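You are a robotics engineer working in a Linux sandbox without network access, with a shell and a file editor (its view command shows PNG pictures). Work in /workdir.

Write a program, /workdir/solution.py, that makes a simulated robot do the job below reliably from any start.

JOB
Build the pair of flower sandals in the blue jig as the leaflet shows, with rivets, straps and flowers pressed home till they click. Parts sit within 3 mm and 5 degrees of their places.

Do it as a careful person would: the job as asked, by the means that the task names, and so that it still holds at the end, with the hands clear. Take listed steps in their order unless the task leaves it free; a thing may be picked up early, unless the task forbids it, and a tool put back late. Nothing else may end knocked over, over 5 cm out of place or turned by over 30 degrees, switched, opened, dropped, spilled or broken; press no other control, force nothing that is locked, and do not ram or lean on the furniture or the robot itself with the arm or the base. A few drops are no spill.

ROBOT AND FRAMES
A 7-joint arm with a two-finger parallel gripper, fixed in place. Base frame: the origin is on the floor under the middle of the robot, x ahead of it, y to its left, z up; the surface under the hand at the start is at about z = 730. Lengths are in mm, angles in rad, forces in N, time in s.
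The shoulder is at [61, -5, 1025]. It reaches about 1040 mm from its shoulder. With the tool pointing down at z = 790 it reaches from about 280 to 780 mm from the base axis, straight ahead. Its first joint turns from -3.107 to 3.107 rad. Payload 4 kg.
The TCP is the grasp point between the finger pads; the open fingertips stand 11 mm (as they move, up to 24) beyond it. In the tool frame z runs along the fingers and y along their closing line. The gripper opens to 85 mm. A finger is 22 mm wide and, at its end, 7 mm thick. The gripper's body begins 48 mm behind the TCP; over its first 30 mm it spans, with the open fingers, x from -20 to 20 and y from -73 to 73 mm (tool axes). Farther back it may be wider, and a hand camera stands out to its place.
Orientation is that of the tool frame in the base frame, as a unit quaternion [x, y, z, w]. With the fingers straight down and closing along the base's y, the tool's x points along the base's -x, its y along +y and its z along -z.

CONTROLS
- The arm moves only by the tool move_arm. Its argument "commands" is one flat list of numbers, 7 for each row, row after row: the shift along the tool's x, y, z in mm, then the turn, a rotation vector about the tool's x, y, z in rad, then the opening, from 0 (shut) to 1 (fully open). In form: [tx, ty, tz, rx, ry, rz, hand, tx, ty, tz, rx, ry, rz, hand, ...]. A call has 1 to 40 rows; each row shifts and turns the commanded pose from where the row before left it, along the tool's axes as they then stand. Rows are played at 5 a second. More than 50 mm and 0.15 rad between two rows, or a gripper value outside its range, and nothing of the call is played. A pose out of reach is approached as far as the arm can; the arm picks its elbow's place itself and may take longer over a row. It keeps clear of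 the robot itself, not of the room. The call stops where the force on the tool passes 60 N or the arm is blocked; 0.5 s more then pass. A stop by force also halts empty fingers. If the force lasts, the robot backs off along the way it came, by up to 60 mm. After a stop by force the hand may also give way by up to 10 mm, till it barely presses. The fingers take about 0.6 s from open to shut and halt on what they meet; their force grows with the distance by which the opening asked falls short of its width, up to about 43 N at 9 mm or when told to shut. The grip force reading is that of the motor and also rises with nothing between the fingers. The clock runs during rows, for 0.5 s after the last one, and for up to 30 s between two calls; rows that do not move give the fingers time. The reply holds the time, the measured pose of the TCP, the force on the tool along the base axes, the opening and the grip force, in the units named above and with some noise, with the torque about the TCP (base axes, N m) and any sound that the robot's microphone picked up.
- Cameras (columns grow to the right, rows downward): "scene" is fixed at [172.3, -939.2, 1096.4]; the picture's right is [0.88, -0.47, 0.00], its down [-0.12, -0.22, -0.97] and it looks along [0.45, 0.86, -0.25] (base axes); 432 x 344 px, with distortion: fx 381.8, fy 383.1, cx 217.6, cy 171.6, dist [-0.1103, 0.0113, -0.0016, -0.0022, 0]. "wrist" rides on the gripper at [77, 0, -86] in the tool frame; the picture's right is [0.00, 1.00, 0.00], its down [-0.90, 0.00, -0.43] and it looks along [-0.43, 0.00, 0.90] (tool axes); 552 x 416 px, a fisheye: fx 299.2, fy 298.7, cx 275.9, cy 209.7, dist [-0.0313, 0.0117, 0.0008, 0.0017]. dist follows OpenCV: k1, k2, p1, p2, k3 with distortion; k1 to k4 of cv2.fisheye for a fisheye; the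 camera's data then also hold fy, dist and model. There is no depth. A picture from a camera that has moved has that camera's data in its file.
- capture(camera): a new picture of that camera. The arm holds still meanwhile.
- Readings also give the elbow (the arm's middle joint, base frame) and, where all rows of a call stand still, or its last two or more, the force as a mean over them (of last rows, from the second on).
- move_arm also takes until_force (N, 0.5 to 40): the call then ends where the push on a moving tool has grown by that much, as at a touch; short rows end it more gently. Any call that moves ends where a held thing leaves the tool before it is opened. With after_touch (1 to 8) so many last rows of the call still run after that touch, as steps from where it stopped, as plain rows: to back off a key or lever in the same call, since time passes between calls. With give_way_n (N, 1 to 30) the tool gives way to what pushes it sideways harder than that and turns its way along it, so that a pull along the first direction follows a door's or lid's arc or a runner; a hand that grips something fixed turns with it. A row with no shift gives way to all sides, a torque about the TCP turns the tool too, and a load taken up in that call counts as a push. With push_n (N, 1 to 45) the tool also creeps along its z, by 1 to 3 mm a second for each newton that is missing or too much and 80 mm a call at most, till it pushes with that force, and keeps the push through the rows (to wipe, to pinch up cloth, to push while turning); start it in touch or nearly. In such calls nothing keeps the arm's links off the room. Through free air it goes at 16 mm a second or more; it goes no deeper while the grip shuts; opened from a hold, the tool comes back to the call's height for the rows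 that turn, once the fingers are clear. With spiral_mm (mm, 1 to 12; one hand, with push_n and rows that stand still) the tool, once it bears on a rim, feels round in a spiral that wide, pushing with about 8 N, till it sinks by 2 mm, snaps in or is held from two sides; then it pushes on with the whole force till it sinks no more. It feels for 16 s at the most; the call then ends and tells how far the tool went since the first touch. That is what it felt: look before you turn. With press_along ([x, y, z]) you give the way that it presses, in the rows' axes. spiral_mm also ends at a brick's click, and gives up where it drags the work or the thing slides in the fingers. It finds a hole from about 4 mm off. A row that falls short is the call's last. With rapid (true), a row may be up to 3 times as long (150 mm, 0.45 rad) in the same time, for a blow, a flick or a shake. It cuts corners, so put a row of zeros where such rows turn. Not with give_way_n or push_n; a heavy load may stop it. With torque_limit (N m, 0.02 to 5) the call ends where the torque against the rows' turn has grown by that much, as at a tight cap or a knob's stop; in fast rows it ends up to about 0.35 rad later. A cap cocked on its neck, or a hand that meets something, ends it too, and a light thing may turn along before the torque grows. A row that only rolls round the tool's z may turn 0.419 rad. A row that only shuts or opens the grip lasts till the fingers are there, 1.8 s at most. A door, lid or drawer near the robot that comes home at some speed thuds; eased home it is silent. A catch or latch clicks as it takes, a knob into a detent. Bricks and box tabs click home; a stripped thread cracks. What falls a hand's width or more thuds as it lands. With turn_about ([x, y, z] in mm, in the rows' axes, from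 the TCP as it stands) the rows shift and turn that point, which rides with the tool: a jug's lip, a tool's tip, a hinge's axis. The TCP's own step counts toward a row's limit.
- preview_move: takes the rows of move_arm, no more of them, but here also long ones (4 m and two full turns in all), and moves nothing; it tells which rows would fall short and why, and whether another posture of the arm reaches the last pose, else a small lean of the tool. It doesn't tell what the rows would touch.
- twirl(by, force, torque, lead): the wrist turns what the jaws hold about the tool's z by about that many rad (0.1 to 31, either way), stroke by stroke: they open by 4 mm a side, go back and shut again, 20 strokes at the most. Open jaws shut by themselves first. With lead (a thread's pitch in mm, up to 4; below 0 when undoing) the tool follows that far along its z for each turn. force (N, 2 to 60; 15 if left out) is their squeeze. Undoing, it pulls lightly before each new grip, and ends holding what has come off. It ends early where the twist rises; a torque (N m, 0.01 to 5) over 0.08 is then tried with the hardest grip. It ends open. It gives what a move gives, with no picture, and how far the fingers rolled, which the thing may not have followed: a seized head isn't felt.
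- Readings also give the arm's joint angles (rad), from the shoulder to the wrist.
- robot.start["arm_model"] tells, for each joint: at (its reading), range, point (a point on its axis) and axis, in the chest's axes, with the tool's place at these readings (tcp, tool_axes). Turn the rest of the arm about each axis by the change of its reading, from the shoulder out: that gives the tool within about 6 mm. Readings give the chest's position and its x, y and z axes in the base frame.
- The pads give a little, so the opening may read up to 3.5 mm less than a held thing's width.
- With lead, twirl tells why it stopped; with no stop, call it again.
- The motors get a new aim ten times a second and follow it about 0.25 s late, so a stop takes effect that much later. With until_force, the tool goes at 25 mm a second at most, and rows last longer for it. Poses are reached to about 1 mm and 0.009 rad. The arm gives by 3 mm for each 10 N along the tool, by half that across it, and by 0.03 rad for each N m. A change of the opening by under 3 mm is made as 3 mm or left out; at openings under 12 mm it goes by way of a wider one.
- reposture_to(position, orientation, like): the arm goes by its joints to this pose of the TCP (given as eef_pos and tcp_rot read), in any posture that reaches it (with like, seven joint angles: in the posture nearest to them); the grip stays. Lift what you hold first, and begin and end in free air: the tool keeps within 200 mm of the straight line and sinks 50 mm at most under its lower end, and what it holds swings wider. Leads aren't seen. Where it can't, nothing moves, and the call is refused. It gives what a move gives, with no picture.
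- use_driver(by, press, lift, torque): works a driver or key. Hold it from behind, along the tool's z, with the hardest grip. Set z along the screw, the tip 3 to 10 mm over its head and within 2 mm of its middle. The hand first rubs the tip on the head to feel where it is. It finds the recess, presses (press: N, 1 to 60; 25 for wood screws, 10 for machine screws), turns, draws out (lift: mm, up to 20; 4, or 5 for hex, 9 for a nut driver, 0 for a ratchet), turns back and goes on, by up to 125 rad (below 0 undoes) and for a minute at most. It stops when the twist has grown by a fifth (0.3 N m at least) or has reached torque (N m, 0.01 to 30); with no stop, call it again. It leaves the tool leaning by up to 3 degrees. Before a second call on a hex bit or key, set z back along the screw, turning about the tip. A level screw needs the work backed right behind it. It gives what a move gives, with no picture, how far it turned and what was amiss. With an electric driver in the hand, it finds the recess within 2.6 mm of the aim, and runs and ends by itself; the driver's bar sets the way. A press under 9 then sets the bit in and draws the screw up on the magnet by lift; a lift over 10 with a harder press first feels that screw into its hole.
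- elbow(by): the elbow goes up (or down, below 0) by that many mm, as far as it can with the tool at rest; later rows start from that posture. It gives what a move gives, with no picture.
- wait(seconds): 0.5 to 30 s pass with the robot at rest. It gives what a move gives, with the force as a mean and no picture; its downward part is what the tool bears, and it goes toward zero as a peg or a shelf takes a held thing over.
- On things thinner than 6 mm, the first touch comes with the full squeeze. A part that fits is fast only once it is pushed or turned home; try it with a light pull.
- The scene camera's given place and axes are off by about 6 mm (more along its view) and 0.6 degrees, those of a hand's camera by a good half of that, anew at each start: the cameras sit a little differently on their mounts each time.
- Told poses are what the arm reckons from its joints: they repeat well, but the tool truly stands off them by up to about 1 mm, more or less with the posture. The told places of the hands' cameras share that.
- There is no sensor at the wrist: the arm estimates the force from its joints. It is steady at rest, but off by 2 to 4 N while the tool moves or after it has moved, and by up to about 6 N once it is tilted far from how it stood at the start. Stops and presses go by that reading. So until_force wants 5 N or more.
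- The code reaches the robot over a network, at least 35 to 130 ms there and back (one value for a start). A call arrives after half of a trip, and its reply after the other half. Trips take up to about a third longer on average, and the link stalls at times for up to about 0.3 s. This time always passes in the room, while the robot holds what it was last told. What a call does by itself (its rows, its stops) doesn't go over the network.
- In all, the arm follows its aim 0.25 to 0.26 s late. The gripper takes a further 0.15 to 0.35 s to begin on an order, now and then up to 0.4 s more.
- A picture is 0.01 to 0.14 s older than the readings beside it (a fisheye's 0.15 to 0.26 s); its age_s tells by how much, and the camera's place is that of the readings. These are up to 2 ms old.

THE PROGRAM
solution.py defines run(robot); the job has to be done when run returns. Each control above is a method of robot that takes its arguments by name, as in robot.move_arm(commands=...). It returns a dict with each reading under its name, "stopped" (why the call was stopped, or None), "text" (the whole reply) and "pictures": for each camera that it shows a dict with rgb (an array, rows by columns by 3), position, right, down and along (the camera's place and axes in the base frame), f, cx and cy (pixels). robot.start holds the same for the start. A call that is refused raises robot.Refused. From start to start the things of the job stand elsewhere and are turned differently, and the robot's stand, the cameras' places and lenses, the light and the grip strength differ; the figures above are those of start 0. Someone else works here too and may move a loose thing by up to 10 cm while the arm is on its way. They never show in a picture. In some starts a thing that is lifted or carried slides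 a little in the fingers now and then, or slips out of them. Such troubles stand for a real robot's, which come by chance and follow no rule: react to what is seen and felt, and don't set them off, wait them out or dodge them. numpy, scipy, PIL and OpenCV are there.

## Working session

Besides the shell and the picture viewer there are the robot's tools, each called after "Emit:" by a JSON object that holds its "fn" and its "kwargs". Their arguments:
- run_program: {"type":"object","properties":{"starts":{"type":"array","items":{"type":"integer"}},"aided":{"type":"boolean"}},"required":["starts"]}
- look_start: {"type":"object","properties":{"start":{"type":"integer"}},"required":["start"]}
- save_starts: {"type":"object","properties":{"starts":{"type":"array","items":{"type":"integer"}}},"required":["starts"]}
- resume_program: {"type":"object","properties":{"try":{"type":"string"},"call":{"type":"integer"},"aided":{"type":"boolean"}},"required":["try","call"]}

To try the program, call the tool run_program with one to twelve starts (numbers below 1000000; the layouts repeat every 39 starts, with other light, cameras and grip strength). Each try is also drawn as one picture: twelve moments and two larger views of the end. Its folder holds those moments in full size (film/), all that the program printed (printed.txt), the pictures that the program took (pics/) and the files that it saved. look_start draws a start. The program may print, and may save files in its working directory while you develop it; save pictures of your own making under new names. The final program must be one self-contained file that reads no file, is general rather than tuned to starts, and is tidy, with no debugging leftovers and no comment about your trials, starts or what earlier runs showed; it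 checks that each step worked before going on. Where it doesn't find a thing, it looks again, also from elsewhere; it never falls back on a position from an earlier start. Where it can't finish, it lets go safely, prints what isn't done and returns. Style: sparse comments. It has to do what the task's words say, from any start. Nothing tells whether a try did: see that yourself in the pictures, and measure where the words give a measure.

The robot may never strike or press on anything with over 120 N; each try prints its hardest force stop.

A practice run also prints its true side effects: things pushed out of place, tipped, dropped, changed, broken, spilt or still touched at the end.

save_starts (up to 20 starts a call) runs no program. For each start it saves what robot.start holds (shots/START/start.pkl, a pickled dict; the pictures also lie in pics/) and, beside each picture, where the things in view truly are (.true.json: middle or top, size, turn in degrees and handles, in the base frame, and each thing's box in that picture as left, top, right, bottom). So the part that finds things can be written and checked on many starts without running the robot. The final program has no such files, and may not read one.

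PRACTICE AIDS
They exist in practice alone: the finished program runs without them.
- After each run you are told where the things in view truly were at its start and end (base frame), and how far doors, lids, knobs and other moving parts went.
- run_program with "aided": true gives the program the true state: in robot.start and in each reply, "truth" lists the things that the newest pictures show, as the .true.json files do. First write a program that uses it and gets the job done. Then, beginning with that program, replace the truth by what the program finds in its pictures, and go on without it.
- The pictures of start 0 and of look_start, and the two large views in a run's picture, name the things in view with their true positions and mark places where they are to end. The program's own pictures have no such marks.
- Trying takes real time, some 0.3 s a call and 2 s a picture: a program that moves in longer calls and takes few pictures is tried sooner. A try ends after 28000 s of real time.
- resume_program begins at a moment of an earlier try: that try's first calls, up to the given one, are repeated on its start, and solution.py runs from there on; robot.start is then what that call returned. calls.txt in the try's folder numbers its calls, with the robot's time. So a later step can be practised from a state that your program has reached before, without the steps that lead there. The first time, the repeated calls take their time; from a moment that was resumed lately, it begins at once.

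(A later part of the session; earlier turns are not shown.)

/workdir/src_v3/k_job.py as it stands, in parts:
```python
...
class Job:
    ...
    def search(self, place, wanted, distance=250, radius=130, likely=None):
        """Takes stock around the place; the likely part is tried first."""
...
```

Emit:
{"fn": "run_program", "kwargs": {"starts": [1,3,8,9,10,11,12,13], "aided": true}}

```text
start 1: the program ran to its end; ended at 1077 s after 831 calls; force stops 0; side effects: none; picture: runs/025_start1/film.png
truly, at the start (base frame, mm): left outsole middle [585.0, 225.0, 755.0], turned -90.0 degrees; left midsole middle [585.0, 325.0, 743.0], turned -90.0 degrees; left footbed middle [585.0, 425.0, 743.0], turned -90.0 degrees; heel cushion middle [370.0, 110.0, 749.0], turned -90.0 degrees; right outsole middle [585.0, -115.0, 755.0], turned -90.0 degrees; right midsole middle [559.0, -205.0, 743.0], turned 93.0 degrees; right footbed middle [378.0, -319.0, 743.0], turned -10.0 degrees; heel cushion middle [370.0, 0.0, 749.0], turned -90.0 degrees; sole rivet middle [460.0, 121.0, 743.0], turned -176.0 degrees; sole rivet middle [389.0, 150.0, 743.0], turned 78.0 degrees; toe strap middle [384.0, 55.0, 748.0], turned 170.0 degrees; flower button middle [338.0, 328.0, 745.0], turned 97.0 degrees; instep strap middle [332.0, 283.0, 747.0], turned -19.0 degrees; heel strap middle [446.0, 454.0, 747.0], turned 14.0 degrees; sole rivet middle [453.0, 208.0, 743.0], turned -158.0 degrees; sole rivet middle [398.0, -40.0, 743.0], turned -33.0 degrees
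truly, at the end (base frame, mm): left outsole middle [572.0, 102.0, 769.0], turned -91.0 degrees; left midsole middle [572.0, 103.0, 765.0], turned -91.0 degrees; left footbed middle [572.0, 103.0, 773.0], turned -91.0 degrees; heel cushion middle [531.0, 103.0, 779.0], turned -121.0 degrees; right outsole middle [571.0, 9.0, 769.0], turned -90.0 degrees; right midsole middle [572.0, 8.0, 765.0], turned -90.0 degrees; right footbed middle [572.0, 9.0, 773.0], turned -90.0 degrees; heel cushion middle [531.0, 9.0, 779.0], turned -121.0 degrees; sole rivet middle [531.0, 103.0, 785.0], turned -172.0 degrees; toe strap middle [599.0, 101.0, 788.0], turned -90.0 degrees; flower button middle [599.0, 10.0, 809.0], turned -30.0 degrees; instep strap middle [565.0, 105.0, 792.0], turned -91.0 degrees; heel strap middle [524.0, 103.0, 789.0], turned -90.0 degrees; sole rivet middle [531.0, 9.0, 785.0], turned -36.0 degrees; toe strap middle [599.0, 10.0, 788.0], turned -90.0 degrees; flower button middle [599.0, 101.0, 809.0], turned 30.0 degrees
fitted 20 t 1077 wall 2226 ['part left fingers', 'part left fingers', 'part left fingers', 'part is not where it was', 'part left fingers']

start 3: the program ran to its end; ended at 976 s after 758 calls; force stops 0; side effects: none; picture: runs/025_start3/film.png
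truly, at the start (base frame, mm): left outsole middle [685.0, 225.0, 755.0], turned -90.0 degrees; left midsole middle [685.0, 325.0, 743.0], turned -90.0 degrees; left footbed middle [466.0, 418.0, 743.0], turned -175.0 degrees; heel cushion middle [470.0, 110.0, 749.0], turned -90.0 degrees; right outsole middle [685.0, -115.0, 755.0], turned -90.0 degrees; right midsole middle [685.0, -215.0, 743.0], turned -90.0 degrees; right footbed middle [599.0, -399.0, 741.0], turned 77.0 degrees; heel cushion middle [470.0, 0.0, 749.0], turned -90.0 degrees; sole rivet middle [549.0, 84.0, 743.0], turned -130.0 degrees; sole rivet middle [501.0, 191.0, 743.0], turned -89.0 degrees; toe strap middle [545.0, 172.0, 748.0], turned -62.0 degrees; flower button middle [547.0, 308.0, 745.0], turned -155.0 degrees; instep strap middle [420.0, 301.0, 747.0], turned -35.0 degrees; heel strap middle [677.0, 431.0, 747.0], turned -169.0 degrees; sole rivet middle [594.0, 264.0, 743.0], turned -152.0 degrees; sole rivet middle [592.0, -121.0, 743.0], turned 132.0 degrees
truly, at the end (base frame, mm): left outsole middle [671.0, 102.0, 769.0], turned -90.0 degrees; left midsole middle [671.0, 102.0, 765.0], turned -90.0 degrees; left footbed middle [671.0, 103.0, 773.0], turned -90.0 degrees; heel cushion middle [631.0, 103.0, 779.0], turned -180.0 degrees; right outsole middle [671.0, 9.0, 769.0], turned -90.0 degrees; right midsole middle [671.0, 9.0, 765.0], turned -90.0 degrees; right footbed middle [672.0, 9.0, 773.0], turned -90.0 degrees; heel cushion middle [631.0, 9.0, 779.0], turned -119.0 degrees; sole rivet middle [631.0, 103.0, 785.0], turned 171.0 degrees; toe strap middle [699.0, 101.0, 788.0], turned -90.0 degrees; flower button middle [699.0, 101.0, 809.0], turned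 150.0 degrees; instep strap middle [665.0, 105.0, 792.0], turned -90.0 degrees; heel strap middle [624.0, 103.0, 789.0], turned -90.0 degrees; sole rivet middle [631.0, 9.0, 785.0], turned -111.0 degrees; toe strap middle [700.0, 10.0, 788.0], turned -90.0 degrees; flower button middle [700.0, 10.0, 809.0], turned -30.0 degrees
fitted 20 t 976 wall 2116 ['part left fingers', 'part is not where it was']

start 8: the program ran to its end; ended at 941 s after 748 calls; force stops 0; side effects: none; picture: runs/025_start8/film.png
truly, at the start (base frame, mm): left outsole middle [735.0, 175.0, 755.0], turned -90.0 degrees; left midsole middle [735.0, 275.0, 743.0], turned -90.0 degrees; left footbed middle [503.0, 359.0, 743.0], turned -1.0 degrees; heel cushion middle [520.0, 60.0, 749.0], turned -90.0 degrees; right outsole middle [735.0, -165.0, 755.0], turned -90.0 degrees; right midsole middle [735.0, -265.0, 743.0], turned -90.0 degrees; right footbed middle [732.0, -412.0, 743.0], turned -128.0 degrees; heel cushion middle [520.0, -50.0, 749.0], turned -90.0 degrees; sole rivet middle [562.0, 142.0, 743.0], turned -85.0 degrees; sole rivet middle [560.0, -183.0, 743.0], turned 1.0 degrees; toe strap middle [620.0, 171.0, 748.0], turned -44.0 degrees; flower button middle [478.0, 154.0, 745.0], turned -37.0 degrees; instep strap middle [610.0, 230.0, 747.0], turned 73.0 degrees; heel strap middle [745.0, 456.0, 741.0], turned 134.0 degrees; sole rivet middle [588.0, -113.0, 743.0], turned -25.0 degrees; sole rivet middle [580.0, -75.0, 743.0], turned -90.0 degrees
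truly, at the end (base frame, mm): left outsole middle [721.0, 51.0, 769.0], turned -90.0 degrees; left midsole middle [721.0, 51.0, 765.0], turned -90.0 degrees; left footbed middle [722.0, 51.0, 773.0], turned -90.0 degrees; heel cushion middle [681.0, 51.0, 779.0], turned -150.0 degrees; right outsole middle [721.0, -43.0, 769.0], turned -90.0 degrees; right midsole middle [722.0, -43.0, 765.0], turned -90.0 degrees; right footbed middle [722.0, -43.0, 773.0], turned -90.0 degrees; heel cushion middle [681.0, -43.0, 779.0], turned -179.0 degrees; sole rivet middle [681.0, 51.0, 785.0], turned -145.0 degrees; toe strap middle [749.0, 49.0, 788.0], turned -90.0 degrees; flower button middle [749.0, 49.0, 809.0], turned -30.0 degrees; instep strap middle [715.0, 53.0, 792.0], turned 90.0 degrees; heel strap middle [675.0, 51.0, 789.0], turned -90.0 degrees; sole rivet middle [681.0, -43.0, 785.0], turned 62.0 degrees; toe strap middle [749.0, -41.0, 788.0], turned -89.0 degrees; flower button middle [749.0, -41.0, 809.0], turned 90.0 degrees
fitted 20 t 940 wall 2221 []

start 9: the program ran to its end; ended at 928 s after 753 calls; force stops 0; side effects: none; picture: runs/025_start9/film.png
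truly, at the start (base frame, mm): left outsole middle [685.0, 175.0, 755.0], turned -90.0 degrees; left midsole middle [685.0, 275.0, 743.0], turned -90.0 degrees; left footbed middle [626.0, 448.0, 743.0], turned -65.0 degrees; heel cushion middle [470.0, 60.0, 749.0], turned -90.0 degrees; right outsole middle [685.0, -165.0, 755.0], turned -90.0 degrees; right midsole middle [685.0, -265.0, 743.0], turned -90.0 degrees; right footbed middle [667.0, -454.0, 741.0], turned 60.0 degrees; heel cushion middle [470.0, -50.0, 749.0], turned -90.0 degrees; sole rivet middle [576.0, 144.0, 743.0], turned -113.0 degrees; sole rivet middle [496.0, -153.0, 743.0], turned 29.0 degrees; toe strap middle [535.0, 162.0, 748.0], turned 54.0 degrees; flower button middle [451.0, 283.0, 745.0], turned 107.0 degrees; instep strap middle [440.0, 141.0, 747.0], turned 48.0 degrees; heel strap middle [588.0, 339.0, 747.0], turned 109.0 degrees; sole rivet middle [479.0, 112.0, 743.0], turned -161.0 degrees; sole rivet middle [572.0, -191.0, 743.0], turned -25.0 degrees
truly, at the end (base frame, mm): left outsole middle [672.0, 52.0, 769.0], turned -91.0 degrees; left midsole middle [672.0, 52.0, 765.0], turned -91.0 degrees; left footbed middle [672.0, 52.0, 773.0], turned -91.0 degrees; heel cushion middle [631.0, 53.0, 779.0], turned -152.0 degrees; right outsole middle [672.0, -43.0, 769.0], turned -89.0 degrees; right midsole middle [672.0, -43.0, 765.0], turned -89.0 degrees; right footbed middle [672.0, -43.0, 773.0], turned -89.0 degrees; heel cushion middle [631.0, -43.0, 779.0], turned -123.0 degrees; sole rivet middle [631.0, 53.0, 785.0], turned -143.0 degrees; toe strap middle [700.0, 50.0, 788.0], turned -91.0 degrees; flower button middle [700.0, 50.0, 809.0], turned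 149.0 degrees; instep strap middle [666.0, -45.0, 792.0], turned -89.0 degrees; heel strap middle [625.0, 53.0, 789.0], turned -91.0 degrees; sole rivet middle [631.0, -43.0, 785.0], turned 122.0 degrees; toe strap middle [700.0, -41.0, 788.0], turned -89.0 degrees; flower button middle [700.0, -41.0, 809.0], turned -89.0 degrees
fitted 20 t 928 wall 2100 ['part left fingers']

start 10: the program ran to its end; ended at 931 s after 746 calls; force stops 0; side effects: none; picture: runs/025_start10/film.png
truly, at the start (base frame, mm): left outsole middle [635.0, 325.0, 755.0], turned -90.0 degrees; left midsole middle [635.0, 425.0, 743.0], turned -90.0 degrees; left footbed middle [447.0, 614.0, 740.0], turned -104.0 degrees; heel cushion middle [420.0, 210.0, 749.0], turned -90.0 degrees; right outsole middle [635.0, -15.0, 755.0], turned -90.0 degrees; right midsole middle [635.0, -115.0, 743.0], turned -90.0 degrees; right footbed middle [498.0, -296.0, 742.0], turned 158.0 degrees; heel cushion middle [420.0, 100.0, 749.0], turned -90.0 degrees; sole rivet middle [491.0, 345.0, 743.0], turned -46.0 degrees; sole rivet middle [434.0, -42.0, 743.0], turned 170.0 degrees; toe strap middle [488.0, 286.0, 748.0], turned -149.0 degrees; flower button middle [390.0, 263.0, 745.0], turned -72.0 degrees; instep strap middle [426.0, 422.0, 747.0], turned -118.0 degrees; heel strap middle [464.0, 496.0, 747.0], turned -159.0 degrees; sole rivet middle [475.0, 104.0, 743.0], turned -86.0 degrees; sole rivet middle [439.0, 52.0, 743.0], turned -65.0 degrees
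truly, at the end (base frame, mm): left outsole middle [622.0, 201.0, 769.0], turned -90.0 degrees; left midsole middle [622.0, 201.0, 765.0], turned -90.0 degrees; left footbed middle [622.0, 201.0, 773.0], turned -90.0 degrees; heel cushion middle [581.0, 201.0, 779.0], turned -105.0 degrees; right outsole middle [622.0, 108.0, 769.0], turned -90.0 degrees; right midsole middle [622.0, 108.0, 765.0], turned -89.0 degrees; right footbed middle [622.0, 108.0, 773.0], turned -90.0 degrees; heel cushion middle [582.0, 108.0, 779.0], turned -113.0 degrees; toe strap middle [650.0, 200.0, 788.0], turned -90.0 degrees; flower button middle [650.0, 200.0, 809.0], turned 150.0 degrees; instep strap middle [616.0, 105.0, 792.0], turned -90.0 degrees; heel strap middle [575.0, 201.0, 789.0], turned -90.0 degrees; sole rivet middle [581.0, 202.0, 785.0], turned -117.0 degrees; sole rivet middle [581.0, 108.0, 785.0], turned -66.0 degrees; toe strap middle [650.0, 109.0, 788.0], turned -90.0 degrees; flower button middle [650.0, 109.0, 809.0], turned 90.0 degrees
fitted 20 t 931 wall 2059 []

start 11: the program ran to its end; ended at 920 s after 754 calls; force stops 0; side effects: none; picture: runs/025_start11/film.png
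truly, at the start (base frame, mm): left outsole middle [685.0, 375.0, 755.0], turned -90.0 degrees; left midsole middle [685.0, 475.0, 743.0], turned -90.0 degrees; left footbed middle [640.0, 563.0, 743.0], turned 104.0 degrees; heel cushion middle [470.0, 260.0, 749.0], turned -90.0 degrees; right outsole middle [685.0, 35.0, 755.0], turned -90.0 degrees; right midsole middle [685.0, -65.0, 743.0], turned -90.0 degrees; right footbed middle [650.0, -163.0, 743.0], turned -105.0 degrees; heel cushion middle [470.0, 150.0, 749.0], turned -90.0 degrees; sole rivet middle [506.0, 216.0, 743.0], turned -31.0 degrees; sole rivet middle [577.0, 22.0, 743.0], turned -76.0 degrees; toe strap middle [556.0, 388.0, 748.0], turned -104.0 degrees; flower button middle [466.0, 416.0, 745.0], turned -73.0 degrees; instep strap middle [441.0, 322.0, 747.0], turned -122.0 degrees; heel strap middle [463.0, 501.0, 747.0], turned 94.0 degrees; sole rivet middle [489.0, 95.0, 743.0], turned 61.0 degrees; sole rivet middle [513.0, 330.0, 743.0], turned 140.0 degrees
truly, at the end (base frame, mm): left outsole middle [671.0, 253.0, 769.0], turned -90.0 degrees; left midsole middle [671.0, 253.0, 765.0], turned -90.0 degrees; left footbed middle [671.0, 253.0, 773.0], turned -90.0 degrees; heel cushion middle [631.0, 253.0, 779.0], turned -151.0 degrees; right outsole middle [671.0, 158.0, 769.0], turned -90.0 degrees; right midsole middle [672.0, 158.0, 765.0], turned -90.0 degrees; right footbed middle [672.0, 158.0, 773.0], turned -90.0 degrees; heel cushion middle [631.0, 158.0, 779.0], turned -1.0 degrees; sole rivet middle [631.0, 253.0, 785.0], turned -96.0 degrees; sole rivet middle [631.0, 158.0, 785.0], turned -106.0 degrees; toe strap middle [699.0, 252.0, 788.0], turned -90.0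 degrees; flower button middle [699.0, 252.0, 809.0], turned -149.0 degrees; instep strap middle [665.0, 255.0, 792.0], turned 90.0 degrees; heel strap middle [624.0, 254.0, 789.0], turned -90.0 degrees; toe strap middle [699.0, 160.0, 788.0], turned 90.0 degrees; flower button middle [699.0, 160.0, 809.0], turned -150.0 degrees
fitted 20 t 920 wall 2102 []

start 12: the program ran to its end; ended at 1113 s after 894 calls; force stops 0; side effects: none; picture: runs/025_start12/film.png
truly, at the start (base frame, mm): left outsole middle [635.0, 375.0, 755.0], turned -90.0 degrees; left midsole middle [635.0, 475.0, 743.0], turned -90.0 degrees; left footbed middle [647.0, 635.0, 743.0], turned -1.0 degrees; heel cushion middle [420.0, 260.0, 749.0], turned -90.0 degrees; right outsole middle [635.0, 35.0, 755.0], turned -90.0 degrees; right midsole middle [635.0, -65.0, 743.0], turned -90.0 degrees; right footbed middle [635.0, -165.0, 743.0], turned -90.0 degrees; heel cushion middle [420.0, 150.0, 749.0], turned -90.0 degrees; sole rivet middle [465.0, 48.0, 743.0], turned -35.0 degrees; sole rivet middle [495.0, 241.0, 743.0], turned 96.0 degrees; toe strap middle [441.0, 365.0, 748.0], turned 96.0 degrees; flower button middle [436.0, 452.0, 745.0], turned 140.0 degrees; instep strap middle [375.0, 214.0, 747.0], turned -111.0 degrees; heel strap middle [454.0, 631.0, 747.0], turned -179.0 degrees; sole rivet middle [483.0, 122.0, 743.0], turned 69.0 degrees; sole rivet middle [449.0, 93.0, 743.0], turned -19.0 degrees
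truly, at the end (base frame, mm): left outsole middle [622.0, 252.0, 769.0], turned -91.0 degrees; left midsole middle [622.0, 252.0, 765.0], turned -91.0 degrees; left footbed middle [622.0, 253.0, 773.0], turned -91.0 degrees; heel cushion middle [582.0, 254.0, 779.0], turned -92.0 degrees; right outsole middle [622.0, 159.0, 769.0], turned -90.0 degrees; right midsole middle [622.0, 159.0, 765.0], turned -90.0 degrees; right footbed middle [622.0, 159.0, 773.0], turned -90.0 degrees; heel cushion middle [581.0, 159.0, 779.0], turned -88.0 degrees; sole rivet middle [581.0, 253.0, 785.0], turned 35.0 degrees; toe strap middle [650.0, 160.0, 788.0], turned -90.0 degrees; flower button middle [650.0, 251.0, 809.0], turned 29.0 degrees; instep strap middle [616.0, 255.0, 792.0], turned -91.0 degrees; heel strap middle [575.0, 254.0, 789.0], turned -91.0 degrees; sole rivet middle [581.0, 159.0, 785.0], turned 158.0 degrees; toe strap middle [650.0, 251.0, 788.0], turned 89.0 degrees; flower button middle [650.0, 160.0, 809.0], turned -30.0 degrees
fitted 20 t 1112 wall 2264 ['part left fingers', 'part left fingers', 'part is not where it was']

start 13: the program ran to its end; ended at 896 s after 736 calls; force stops 0; side effects: none; picture: runs/025_start13/film.png
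truly, at the start (base frame, mm): left outsole middle [685.0, 225.0, 755.0], turned -90.0 degrees; left midsole middle [685.0, 325.0, 743.0], turned -90.0 degrees; left footbed middle [702.0, 484.0, 743.0], turned -99.0 degrees; heel cushion middle [470.0, 110.0, 749.0], turned -90.0 degrees; right outsole middle [685.0, -115.0, 755.0], turned -90.0 degrees; right midsole middle [685.0, -215.0, 743.0], turned -90.0 degrees; right footbed middle [744.0, -377.0, 743.0], turned -144.0 degrees; heel cushion middle [470.0, 0.0, 749.0], turned -90.0 degrees; sole rivet middle [590.0, 235.0, 743.0], turned -124.0 degrees; sole rivet middle [490.0, 63.0, 743.0], turned 65.0 degrees; toe strap middle [523.0, 206.0, 748.0], turned 83.0 degrees; flower button middle [516.0, 288.0, 745.0], turned 1.0 degrees; instep strap middle [584.0, 292.0, 747.0], turned 43.0 degrees; heel strap middle [523.0, 488.0, 747.0], turned 106.0 degrees; sole rivet middle [517.0, 28.0, 743.0], turned -173.0 degrees; sole rivet middle [525.0, 61.0, 743.0], turned 87.0 degrees
truly, at the end (base frame, mm): left outsole middle [671.0, 101.0, 769.0], turned -90.0 degrees; left midsole middle [671.0, 102.0, 765.0], turned -90.0 degrees; left footbed middle [671.0, 101.0, 773.0], turned -91.0 degrees; heel cushion middle [631.0, 102.0, 779.0], turned -31.0 degrees; right outsole middle [672.0, 8.0, 769.0], turned -89.0 degrees; right midsole middle [672.0, 8.0, 765.0], turned -89.0 degrees; right footbed middle [672.0, 8.0, 773.0], turned -89.0 degrees; heel cushion middle [632.0, 7.0, 779.0], turned 0.0 degrees; toe strap middle [699.0, 100.0, 788.0], turned -91.0 degrees; flower button middle [699.0, 100.0, 809.0], turned -90.0 degrees; instep strap middle [665.0, 104.0, 792.0], turned 90.0 degrees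; heel strap middle [624.0, 102.0, 789.0], turned -91.0 degrees; sole rivet middle [631.0, 7.0, 785.0], turned 156.0 degrees; sole rivet middle [631.0, 102.0, 785.0], turned 54.0 degrees; toe strap middle [700.0, 9.0, 788.0], turned -89.0 degrees; flower button middle [700.0, 9.0, 809.0], turned -148.0 degrees
fitted 20 t 896 wall 2034 ['part is not where it was']
```

```bash
cd /workdir; for s in 1 3 9 12 13; do echo "=== $s"; grep -n -B5 -A3 TROUBLE runs/025_start$s/log.txt | cut -c1-200; done | head -170
```

```text
=== 1
61- 210 c164  pick ('footbed', -1) final [ 378.5 -333.9  761.4] yaw 81 pitch -1 w49 g8 -> [556.    7.1 792.2] yaw -1 pitch 0
62- 219 c170   refit v36 ('footbed', -1) 0.93 [ 377.9 -322.2  739.2] y80.5 t0.0 moved [-0.5 -0.2  0.7] [ 0.5 -0.9 -0.1] TRUE [-0.2 -0.3 -0.2] yaw 0 tilt 0/0
63- 222 c172   lower f6 left -0.2  F[ 0.8  0.7 -1. ] xy[-0.3  0.1] w64.5
64- 223 c173   grip 48.9 of 48.6 f20 off [ 0.   0.4 -0.2] [ 0.   0.2 -0.2]
65- 223 c174       ! move_arm ['stopped in row 2: the held thing left the tool; the commanded pose is now the measured one']
66: 226 c175  TROUBLE the part left the fingers [ 379. -319.  758.]
67- 240 c186 stock v37 ('footbed', -1) gone [] new ["('footbed', -1) [ 378. -319.  743.] t0 0.88"] missing [('heel strap', 0)]
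68- 240 c186  pick ('footbed', -1) final [ 373.9 -350.5  760.4] yaw 82 pitch 0 w48 g8 -> [540.    8.5 790.9] yaw -1 pitch 0
69- 249 c192   refit v41 ('footbed', -1) 0.90 [ 377.2 -323.1  739.2] y81.7 t0.3 moved [-0.4 -0.4  0.3] [ 0.1  0.7 -0. ] TRUE [-0.5  0.7 -0.2] yaw 0 tilt 0/0
70- 252 c194   lower f6 left -0.6  F[-1.2 -0.9 -0.2] xy[0.1 0.4] w64.8
71- 253 c195   grip 48.3 of 48.4 f20 off [ 0.4  0.2 -0. ] [0.3 0.1 0.1]
72- 253 c196       ! move_arm ['stopped in row 2: the held thing left the tool; the commanded pose is now the measured one']
73: 256 c197  TROUBLE the part left the fingers [ 377. -319.  756.]
74- 271 c208 stock v42 ('footbed', -1) gone [] new ["('footbed', -1) [ 377. -319.  743.] t0 0.88"] missing [('heel strap', 0)]
75- 271 c208  pick ('footbed', -1) final [ 377.1 -329.9  762.6] yaw 83 pitch -15 w49 g8 -> [561.2   7.  793. ] yaw -1 pitch -15
76- 281 c214   refit v46 ('footbed', -1) 0.88 [ 376.5 -322.9  739.2] y82.5 t0.3 moved [ 0.1 -0.   0.2] [ 0.2  0.4 -0.1] TRUE [-0.7 -0.5 -0.3] yaw 0 tilt 0/0
--
173- 483 c395  pick ('heel strap', 0) final [447.6 448.  772.3] yaw 104 pitch 40 w39 g8 -> [539.6 102.8 810.8] yaw -1 pitch -10
174- 491 c401   refit v74 ('heel strap', 0) 0.71 [441.  475.8 743.2] y103.8 t50.0 moved [ 0.2 -0.8  0.3] [-0.1  0.1  0.2] TRUE [-0.3 -0.4 -0.7] yaw 0 tilt 50/50
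175- 494 c403   lower f8 left 0.5  F[-3.  -3.9  1.1] xy[0.5 0.2] w54.3
176- 496 c404   grip 37.5 of 38.6 f20 off [-0.5 -0.5  0.6] [-0.  -0.1  0.2]
177- 497 c406       ! move_arm ['stopped in row 14: the held thing left the tool; the commanded pose is now the measured one']
178: 501 c407  TROUBLE the part left the fingers [504. 170. 794.]
179- 514 c418 stock v75 ('heel strap', 0) gone [] new ["('heel strap', 0) [489. 234. 748.] t50 0.75"] missing [('heel strap', 0)]
180- 514 c418  pick ('heel strap', 0) final [489.9 235.3 768.2] yaw 63 pitch 40 w39 g8 -> [542.  102.8 800.9] yaw -1 pitch -10
181- 529 c424   refit v79 ('heel strap', 0) 0.74 [499.1 253.6 743.4] y63.4 t50.0 moved [ 0.3 -0.1 -0. ] [-0.4 -0.5  0. ] TRUE [-0.3 -0.9 -0.9] yaw -0 tilt 50/50
--
201- 635 c493   lower f6 left 0.5  F[-2.5 -0.7  0.2] xy[ 0.1 -0.4] w35.9
202- 643 c499   grip 3.5 of 21.5 f36 off [-0.2  0.5  0.7] [-0.1  0.1 -0.2]
203- 648 c502   lower f6 left 15.5 STOP F[-0.6  0.7  1.3] xy[-0.  -0.3] w3.5
204- 651 c504  pick ('heel strap', 0) final [ 567.8 -179.4  774.7] yaw 32 pitch 40 w39 g8 -> [539.    9.1 813.1] yaw -0 pitch -10
205- 659 c510   refit v96 ('heel strap', 0) NOT SEEN 
206: 659 c510  TROUBLE the part is not where it was [ 575. -175.  748.]
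207- 673 c521 stock v97 ('heel strap', 0) gone [] new ["('heel strap', 0) [ 587. -174.  748.] t51 0.81"] missing []
208- 673 c521  pick ('heel strap', 0) final [ 586.4 -176.   765.4] yaw 73 pitch 41 w39 g8 -> [537.    9.1 801.6] yaw -0 pitch -10
209- 681 c527   refit v101 ('heel strap', 0) 0.71 [ 592.8 -153.7  743.4] y73.1 t50.1 moved [-0.5 -0.5 -0.1] [-0.8  0.1  0.2] 
--
290- 894 c687   refit v124 ('toe strap', 0) 0.74 [ 456.2 -121.7  746.9] y-18.5 t86.0 moved [-0.4 -0.2  0.9] [0.4 0.5 0.3] 
291- 897 c689   lower f6 left -1.6  F[-0.4 -0.8 -1.3] xy[-0.4 -0.4] w64.8
292- 898 c690   grip 49.1 of 49.1 f23 off [ 0.1 -0.9 -1.3] [-0.2 -0.2 -0.2]
293- 904 c695   held v125 True 0.18 0.33 0.29 0.33 0.53 0.33 0.51 0.24 [5.6 0.3 9.5] [-2.3 -1.9 -0.6] 
294- 905 c697       ! move_arm ['stopped in row 1: the held thing left the tool; the commanded pose is now the measured one']
295: 907 c698  TROUBLE the part left the fingers [ 525. -130.  758.]
296- 919 c707       ! reposture_to []
297- 931 c713 stock v126 ('toe strap', 0) gone [] new ["('toe strap', 0) [ 523. -126.  748.] t87 0.72"] missing []
298- 931 c713  pick ('toe strap', 0) stage [ 521.  -129.5  761.8] yaw 61 pitch 47 w49 g8 -> [ 538.9 -140.9  762.5] yaw -120 pitch -40
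=== 3
39- 147 c114  pick ('midsole', -1) final [ 669.8 -216.1  761. ] yaw -0 pitch -0 w49 g8 -> [654.5   7.7 783.8] yaw -1 pitch 0
40- 154 c120   refit v28 ('midsole', -1) 0.80 [ 681.9 -214.3  738.9] y-0.1 t0.0 moved [0.2 0.4 0.8] [ 0.7 -0.4 -0. ] TRUE [-0.3 -1.   0.1] yaw 0 tilt 0/0
41- 157 c122   lower f6 left -0.4  F[-1.   1.9 -0.5] xy[-0.3  0.7] w64.6
42- 159 c123   grip 41.6 of 48.6 f17 off [0.1 0.4 0.9] [0.2 0.1 0.1]
43- 160 c125       ! move_arm ['stopped in row 6: the held thing left the tool; the commanded pose is now the measured one']
44: 163 c126  TROUBLE the part left the fingers [681. -49. 798.]
45- 174 c137 stock v29 ('midsole', -1) gone [] new ["('midsole', -1) [ 688. -118.  743.] t0 0.87"] missing []
46- 174 c137  pick ('midsole', -1) final [ 656.7 -118.7  760.3] yaw 1 pitch -0 w48 g8 -> [638.5   9.3 782.6] yaw -1 pitch 0
47- 180 c143   refit v33 ('midsole', -1) 0.84 [ 684.6 -117.7  738.9] y0.6 t0.0 moved [-0.1  0.3  0.2] [ 0.4 -0.1 -0. ] TRUE [-0.  -0.6  0.1] yaw 0 tilt 0/0
--
272- 797 c616   pushed [-5.1  0.3 23.5] height -0.0 then [-1.   1.8  2.3] snaps 1 w 0.0 32.6
273- 798 c617   press 47 met True snaps 1
274- 798 c617 == STEP right toe strap q [ 0.2  1.   0.1  0.9 -0.1  1.3 -0.1] wall 1686
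275- 798 c617  pick ('toe strap', 0) stage [477.4 -60.3 763.7] yaw 166 pitch -26 w49 g8 -> [ 516.4 -117.2  760. ] yaw 30 pitch 60
276- 808 c623   refit v104 ('toe strap', 0) NOT SEEN 
277: 808 c623  TROUBLE the part is not where it was [479. -61. 748.]
278- 825 c634 stock v105 ('toe strap', 0) gone [] new ["('toe strap', 0) [562. -83. 748.] t86 0.68"] missing []
279- 825 c634  pick ('toe strap', 0) stage [559.9 -82.  765.8] yaw -15 pitch 36 w49 g8 -> [494.7 209.4 761.1] yaw 150 pitch -50
280- 834 c640   refit v109 ('toe strap', 0) 0.71 [580.7 -87.2 746.9] y-14.8 t85.9 moved [0.6 0.6 0.1] [0.7 0.2 0.4] 
=== 9
17-  98 c70  pick ('outsole', -1) final [ 670.5 -166.6  760.7] yaw -0 pitch -0 w49 g8 -> [654.2 -42.5 775.8] yaw -0 pitch 0
18- 104 c76   refit v20 ('outsole', -1) 0.86 [ 681.7 -164.6  739. ] y-0.2 t0.0 moved [-0.7 -0.1  1.1] [-1.  -0.3 -0. ] TRUE [-0.2 -0.6 -0. ] yaw 0 tilt 0/0
19- 107 c78   lower f6 left 1.0  F[0.  0.4 3.1] xy[-0.  -0.6] w64.8
20- 109 c80   grip 34.0 of 48.9 f18 off [-0.  -0.5  2.5] [ 0.2 -0.1  0.2]
21- 110 c82       ! move_arm ['stopped in row 6: the held thing left the tool; the commanded pose is now the measured one']
22: 113 c83  TROUBLE the part left the fingers [669. -41. 781.]
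23- 124 c94 stock v21 ('outsole', -1) gone [] new ["('outsole', -1) [675. -75. 773.] t1 0.79"] missing []
24- 124 c94  pick ('outsole', -1) final [644.1 -77.2 779.7] yaw 3 pitch 0 w48 g8 -> [638.2 -41.5 775.9] yaw -0 pitch 0
25- 131 c100   refit v25 ('outsole', -1) 0.88 [672.3 -75.5 757.4] y3.1 t0.1 moved [ 0.1 -0.1  0.5] [0.6 0.3 0. ] TRUE [ 0.3  0.  -0.4] yaw -0 tilt 0/0
=== 12
194- 487 c429  pick ('heel strap', 0) stage [453.5 621.3 774.2] yaw 91 pitch 10 w39 g8 -> [619.1  27.8 774.9] yaw -120 pitch 10
195- 498 c435   refit v73 ('heel strap', 0) 0.72 [453.6 608.2 741. ] y-88.1 t50.5 moved [ 0.1 -0.7 -0.3] [-0.9  0.4  0.4] TRUE [0.8 0.8 1.7] yaw -1 tilt 50/50
196- 501 c437   lower f6 left -0.9  F[-0.2 -0.3  0.6] xy[-1.3  0.7] w54.8
197- 502 c438   grip 38.0 of 38.6 f20 off [-0.7  1.1 -0.7] [0.1 0.  0.1]
198- 504 c441       ! move_arm ['stopped in row 17: the held thing left the tool; the commanded pose is now the measured one']
199: 510 c442  TROUBLE the part left the fingers [630. 300. 802.]
200- 522 c453 stock v74 ('heel strap', 0) gone [] new ["('heel strap', 0) [593. 364. 747.] t50 0.74"] missing []
201- 522 c453  pick ('heel strap', 0) stage [587.4 364.8 775.2] yaw -5 pitch -0 w39 g8 -> [617.4  24.9 774.5] yaw -120 pitch -0
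202- 530 c459   refit v78 ('heel strap', 0) 0.81 [571.  365.9 741.8] y175.7 t50.1 moved [-0.4 -0.4 -1. ] [-0.3  0.1  0.4] TRUE [1.1 0.7 0.7] yaw 0 tilt 50/50
--
320- 911 c732  pick ('toe strap', 0) final [464.2 354.8 765.6] yaw 120 pitch 0 w49 g8 -> [649.1 160.3 795.3] yaw -0 pitch 0
321- 920 c738   refit v112 ('toe strap', 0) 0.67 [464.5 355.8 737.9] y120.3 t0.0 moved [0.3 1.  0.1] [-0.   0.  -0.1] TRUE [0.5 0.2 1.3] yaw -0 tilt 0/0
322- 923 c740   lower f6 left -0.7  F[-0.3 -0.3 -0.6] xy[-0.4  0.3] w64.5
323- 924 c741   grip 49.2 of 49.1 f19 off [-0.1  0.1  0. ] [ 0.1 -0.1 -0.2]
324- 925 c743       ! move_arm ['stopped in row 6: the held thing left the tool; the commanded pose is now the measured one']
325: 928 c744  TROUBLE the part left the fingers [499. 305. 787.]
326- 941 c755 stock v113 ('toe strap', 0) gone [] new ["('toe strap', 0) [477. 343. 756.] t1 0.73"] missing []
327- 941 c755  pick ('toe strap', 0) final [476.9 343.3 765.3] yaw -68 pitch -1 w49 g8 -> [649.1 160.3 795.3] yaw -0 pitch 0
328- 951 c761   refit v117 ('toe strap', 0) NOT SEEN 
329: 951 c761  TROUBLE the part is not where it was [477. 343. 756.]
330- 965 c772 stock v118 ('toe strap', 0) gone [] new ["('toe strap', 0) [434. 401. 748.] t86 0.75"] missing []
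331- 965 c772  pick ('toe strap', 0) stage [436.  398.4 761.5] yaw 127 pitch 46 w49 g8 -> [457.8 366.2 761.1] yaw 120 pitch -40
332- 976 c778   refit v122 ('toe strap', 0) 0.72 [422.  417.3 745.7] y127.6 t86.0 moved [-0.6  0.9 -1. ] [-0.2 -0.1  0.9] TRUE [ 0.6 -0.4  1. ] yaw -1 tilt 86/86
=== 13
204- 545 c454   grip 37.5 of 37.6 f24 off [ 1.4  0.9 -0. ] [ 0.2  0.5 -0.5]
205- 550 c458   held v77 True 0.54 0.55 0.54 0.34 0.62 0.39 0.42 0.55 [ 0.4 -0.7  0. ] [ 0.5 -0.6  0.5] TRUE [ 0.2  0.6 -0. ] yaw 0 tilt 1/1
206- 553 c460   lower f8 left 9.4 STOP F[-2.4 -0.3  1.1] xy[-1.2  1. ] w37.5
207- 556 c462  pick ('instep strap', 0) final [ 578.7 -194.5  769.2] yaw 60 pitch 0 w38 g8 -> [662.9 102.3 799. ] yaw -0 pitch 0
208- 566 c468   refit v79 ('instep strap', 0) NOT SEEN TRUE [ 0.3 -0.5 -0.1] yaw 0 tilt 0/0
209: 566 c468  TROUBLE the part is not where it was [ 579. -195.  762.]
210- 579 c479 stock v80 ('instep strap', 0) gone [] new ["('instep strap', 0) [ 578. -195.  761.] t1 0.64"] missing []
211- 579 c479  pick ('instep strap', 0) final [ 578.5 -194.8  768.4] yaw -120 pitch 1 w38 g8 -> [662.9 102.3 799. ] yaw -0 pitch 0
212- 586 c485   refit v84 ('instep strap', 0) 0.58 [ 578.  -195.5  739.2] y60.0 t0.1 moved [-0.4 -0.4  1. ] [ 0.7 -0.2  0.3] TRUE [ 1.   0.6 -0.4] yaw -0 tilt 0/0
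```

View /workdir/runs/025_start1/film.png

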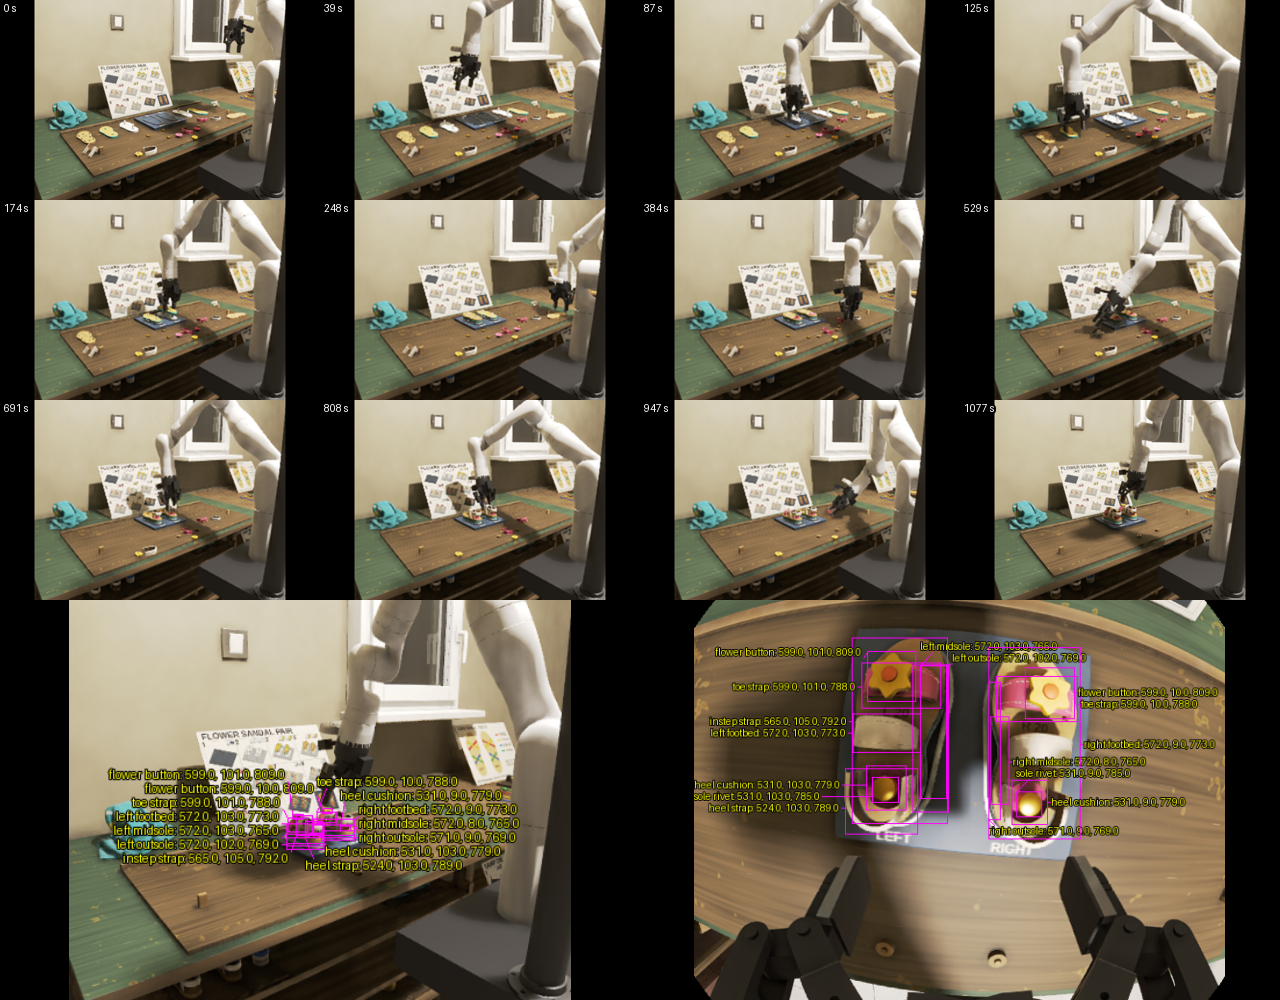

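```bash
cd /workdir && sed -n '172,176p;194,198p' runs/025_start1/moves.txt | cut -c1-220; echo; sed -n '76,84p;196,204p' runs/025_start1/log.txt | cut -c1-200; echo; grep -c PECK runs/025_start*/log.txt; grep -h PECK runs/025_start*/log.txt | head -40; grep -h "PUT BACK\|DRAG\|REFIND\|REPLAN" runs/025_start*/log.txt | head -30
```

```text
218 286.4 move_arm 2  [ 376.7 -330.3  777.4] yaw 83 pitch -15 F [ 2.   2.1 -1.6] w 49.7 23.8 q [-1.18  0.86 -0.79  1.95  1.24  0.85  1.05] 
219 290.4 move_arm 17  [560.9   7.  817.4] yaw -0 pitch -15 F [ 1.7 -0.6 -1.3] w 49.7 22.7 q [-0.3   0.98 -0.65  1.29  0.5   1.31 -0.38] 
220 291.2 move_arm 1  [560.9   6.8 817.8] yaw -0 pitch -15 F [ 1.6 -0.5 -1.3] w 49.7 23.4 q [-0.3   0.98 -0.65  1.29  0.5   1.31 -0.38] 
222 292.4 move_arm 1  [560.8   6.9 812.2] yaw -1 pitch -15 F [ 1.  -0.5 -1.5] w 49.7 23.1 q [-0.3   0.98 -0.64  1.29  0.5   1.3  -0.39] 
223 293.2 move_arm 1  [561.9   6.2 812.4] yaw -1 pitch -15 F [ 1.  -0.3 -1.1] w 49.7 22.9 q [-0.3   0.98 -0.64  1.29  0.5   1.3  -0.39] 
244 317.3 move_arm 9  [531.3 100.3 814.8] yaw 1 pitch -0 F [ 0.4 -0.6  2.3] w 28.1 15.4 q [-0.18  0.79 -0.63  1.68  0.58  0.87 -0.68] 
245 318.1 move_arm 1  [531.4 100.5 815.2] yaw 1 pitch 0 F [ 0.4 -0.6  2.1] w 28.1 15.0 q [-0.18  0.79 -0.64  1.68  0.58  0.87 -0.68] 
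247 319.1 move_arm 1  [531.5 101.8 809. ] yaw -0 pitch -0 F [ 0.1 -0.1  1.5] w 28.1 15.1 q [-0.17  0.79 -0.62  1.69  0.58  0.85 -0.7 ] 
248 320.8 move_arm 5 {'until_force': 6} [531.2 101.7 804. ] yaw -0 pitch -0 F [-0.7 -0.4  2.2] w 28.1 15.2 q [-0.17  0.8  -0.61  1.69  0.58  0.84 -0.7 ] stopped in row 5: the force on the tool changed by as much as was a
249 323.3 move_arm 5 {'until_force': 11} [531.1 101.8 798.9] yaw -0 pitch 0 F [-3.  -0.4  9.9] w 28.1 20.0 q [-0.16  0.81 -0.6   1.7   0.59  0.82 -0.72] 

 281 c214   refit v46 ('footbed', -1) 0.88 [ 376.5 -322.9  739.2] y82.5 t0.3 moved [ 0.1 -0.   0.2] [ 0.2  0.4 -0.1] TRUE [-0.7 -0.5 -0.3] yaw 0 tilt 0/0
 284 c216   lower f6 left 0.4  F[2.2 1.3 0.8] xy[-0.1  0.2] w64.0
 285 c217   grip 49.7 of 48.5 f23 off [-0.   0.3  0.8] [ 0.  -0.2  0.1]
 291 c221   held v47 True 0.70 0.70 0.70 0.70 0.70 0.70 0.70 0.45 0.70 0.70 0.70 [-0.2  0.1 -0.1] [-0.  -0.2 -0.3] TRUE [ 0.3  0.2 -0.9] yaw 0 tilt 0/0
 291 c221   work v47 0.67/0.44 [ 0.  -0.8  0.5] [-0.2 -0.3 -0.1] 0.91/0.15 [-0.4  0.   0. ] [ 0.  -0.  -0.1]
 297 c228   settle [ 0.4 -0.4 -0. ] [-0.2  0.1  0. ]
 300 c229   lower f6 left -0.6  F[-1.6  0.1 -1.2] xy[-0.2 -0.4] w49.7
 302 c233   work v48 0.70/0.52 [-0.   0.1 -0.2] [-0.2 -0.3  0. ] 0.00/0.00 [0. 0. 0.] [0. 0. 0.]
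 302 c233   seated True 0.71/0.97 [0.1 0.2 0.5 0.2] TRUE [-0.5 -0.3 -0.4] yaw 0 tilt 0/1
 589 c476 stock v82 ('heel strap', 0) gone [] new ["('heel strap', 0) [ 584. -400.  744.] t69 0.66"] missing []
 621 c485 stock v90 ('heel strap', 0) gone [] new [] missing []
 621 c485   refit v92 ('heel strap', 0) 0.65 [ 606.7 -398.9  745.3] y-45.7 t70.9 moved [-0.  -0.1  0. ] [-0.1 -1.6  0.3] 
 621 c485  pick ('heel strap', 0) rough [ 577.2 -395.   776.5] yaw -140 pitch -15 w22 g4 -> [ 563.6 -157.   775.5] yaw -110 pitch 12
 632 c491   refit v94 ('heel strap', 0) 0.71 [ 606.6 -398.8  745.2] y-45.6 t70.4 moved [-0.1  0.1 -0.2] [-0.3  0.5 -0.5] 
 635 c493   lower f6 left 0.5  F[-2.5 -0.7  0.2] xy[ 0.1 -0.4] w35.9
 643 c499   grip 3.5 of 21.5 f36 off [-0.2  0.5  0.7] [-0.1  0.1 -0.2]
 648 c502   lower f6 left 15.5 STOP F[-0.6  0.7  1.3] xy[-0.  -0.3] w3.5
 651 c504  pick ('heel strap', 0) final [ 567.8 -179.4  774.7] yaw 32 pitch 40 w39 g8 -> [539.    9.1 813.1] yaw -0 pitch -10

runs/025_start1/log.txt:1
runs/025_start10/log.txt:1
runs/025_start11/log.txt:1
runs/025_start12/log.txt:8
runs/025_start13/log.txt:1
runs/025_start3/log.txt:0
runs/025_start8/log.txt:4
runs/025_start9/log.txt:2
 804 c620   PECK [0.5 0.1 8.4] sunk 5.0 -> [-0.6  0. ]
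 904 c722   PECK [0.9 0.2 4.1] sunk 2.9 -> [-0.2  0. ]
 185 c153   PECK [ 0.2  0.1 20.5] sunk 13.1 -> [-0.6 -0.2]
 142 c113   PECK [ 0.2  0.1 19.2] sunk 13.1 -> [-0.6  0. ]
 149 c120   PECK [-1.1  0.1 22.7] sunk 13.1 -> [-0.2 -0.6]
 407 c348   PECK [ 0.2 -0.2  4.1] sunk 2.9 -> [-0.6  0.2]
 416 c358   PECK [-0.9  0.2  3.9] sunk 2.9 -> [0.4 0.6]
 426 c370   PECK [0.8 0.  4.4] sunk 3.0 -> [0.  0.8]
 434 c378   PECK [0.3 0.8 4.4] sunk 3.0 -> [-0.6 -0.6]
 719 c592   PECK [-0.4 -0.6  7.8] sunk 5.0 -> [0.2 0.2]
 726 c599   PECK [ 0.3 -0.   7.9] sunk 5.0 -> [-0.6  0.4]
 274 c223   PECK [0.5 0.3 6.6] sunk 5.2 -> [-0.4 -0.2]
 180 c143   PECK [ 0.2  0.3 22.2] sunk 13.1 -> [-0.6 -0.2]
 219 c176   PECK [-0.3 -0.5 12.4] sunk 9.1 -> [0.4 0.2]
 315 c257   PECK [-0.5  0.6  6.1] sunk 4.9 -> [ 0.2 -0.2]
 323 c265   PECK [ 0.2 -0.2  6. ] sunk 4.9 -> [-0.8 -0.4]
 194 c157   PECK [-0.4  0.8 20.9] sunk 13.1 -> [ 0.2 -0.2]
 692 c559   PECK [1.1 0.  8. ] sunk 5.0 -> [-0.2  0. ]
 204 c160  DRAG ('footbed', 1) [442.  615.3 768. ] yaw 10 pitch 6 [-52. -30.   0.]
 534 c437   REPLAN
```

```bash
cd /workdir && cat > st.py <<'E'
import sys,glob,re,collections,numpy as np
D=collections.defaultdict(lambda:collections.defaultdict(list))
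for f in sorted(glob.glob('runs/%s_start*/log.txt'%sys.argv[1])):
    step=None; L=open(f).read().split('\n'); npress=0
    for i,l in enumerate(L):
        m=re.search(r'STEP \w+ (.*) q',l)
        if m: step=m.group(1)
        m=re.search(r'pushed \[\s*(\S+)\s+(\S+)\s+(\S+)\s*\] height (\S+)',l)
        if m: D[step]['F'].append(float(m.group(3)))
        m=re.search(r' press (\d+) met (\w+) snaps (-?\d+)',l)
        if m: D[step]['press'].append(m.group(1)+m.group(2)[0]+m.group(3))
        m=re.search(r'seated (\w+) (\S+)/\S+ \[(.*?)\]',l)
        if m: D[step]['score'].append(float(m.group(2))); D[step]['mis'].append([float(x) for x in m.group(3).split()])
        m=re.search(r'held v\d+ (\w+) ([\d. ]+) \[',l)
        if m: D[step]['held'].append(max(map(float,m.group(2).split())))
        m=re.search(r'refit v\d+ \(.*?\) ([\d.]+) ',l)
        if m: D[step]['refit'].append(float(m.group(1)))
        if 'pop' in l: D[step]['pop'].append(f[5:-8]+':'+l.split()[1])
for s,d in D.items():
    if not s: continue
    M=np.array(d['mis'])
    print(s,'| F max',max(d['F'],default=0),dict(collections.Counter(d['press'])),'| seated score',np.sort(d['score'])[:3],'mis max',M.max(0),'| held',np.sort(d['held'])[:3],'refit',np.sort(d['refit'])[:3],'pops',d['pop'])
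E
python3 st.py 025
```

```text
outsole | F max 10.3 {'12T0': 1} | seated score [0.71 0.73 0.73] mis max [0.8 2.5 2.  1.3] | held [0.65 0.65 0.67] refit [0.77 0.8  0.81] pops []
midsole | F max 12.4 {'12T0': 1} | seated score [0.82 0.86 0.86] mis max [1.5 3.2 3.9 1.7] | held [0.73 0.75 0.75] refit [0.76 0.77 0.78] pops []
footbed | F max 0 {} | seated score [0.69 0.7  0.71] mis max [1.2 1.  0.8 0.5] | held [0.67 0.68 0.69] refit [0.85 0.86 0.87] pops []
cushion | F max 0 {} | seated score [0.68 0.7  0.71] mis max [0.9 1.1 2.1 0. ] | held [0.56 0.62 0.63] refit [0.74 0.77 0.83] pops []
rivet | F max 31.5 {'47T1': 32} | seated score [0.65 0.74 0.75] mis max [1.7 4.1 2.9 0. ] | held [0.6  0.61 0.65] refit [0.76 0.79 0.8 ] pops []
heel strap | F max 39.7 {'47T1': 16} | seated score [0.63 0.66 0.67] mis max [0.7 1.9 1.1 0.8] | held [0.46 0.54 0.55] refit [0.65 0.66 0.68] pops []
instep strap | F max 40.3 {'47T1': 16} | seated score [0.54 0.6  0.63] mis max [2.2 3.7 2.9 1.6] | held [0.47 0.51 0.52] refit [0.57 0.57 0.58] pops []
toe strap | F max 41.4 {'47T1': 16} | seated score [0.64 0.65 0.66] mis max [1.5 2.8 1.2 0.9] | held [0.53 0.53 0.54] refit [0.54 0.56 0.6 ] pops []
flower | F max 34.9 {'47T1': 16} | seated score [0.65 0.66 0.77] mis max [0.7 2.9 1.3 1.3] | held [0.6  0.62 0.64] refit [0.77 0.78 0.8 ] pops []
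```

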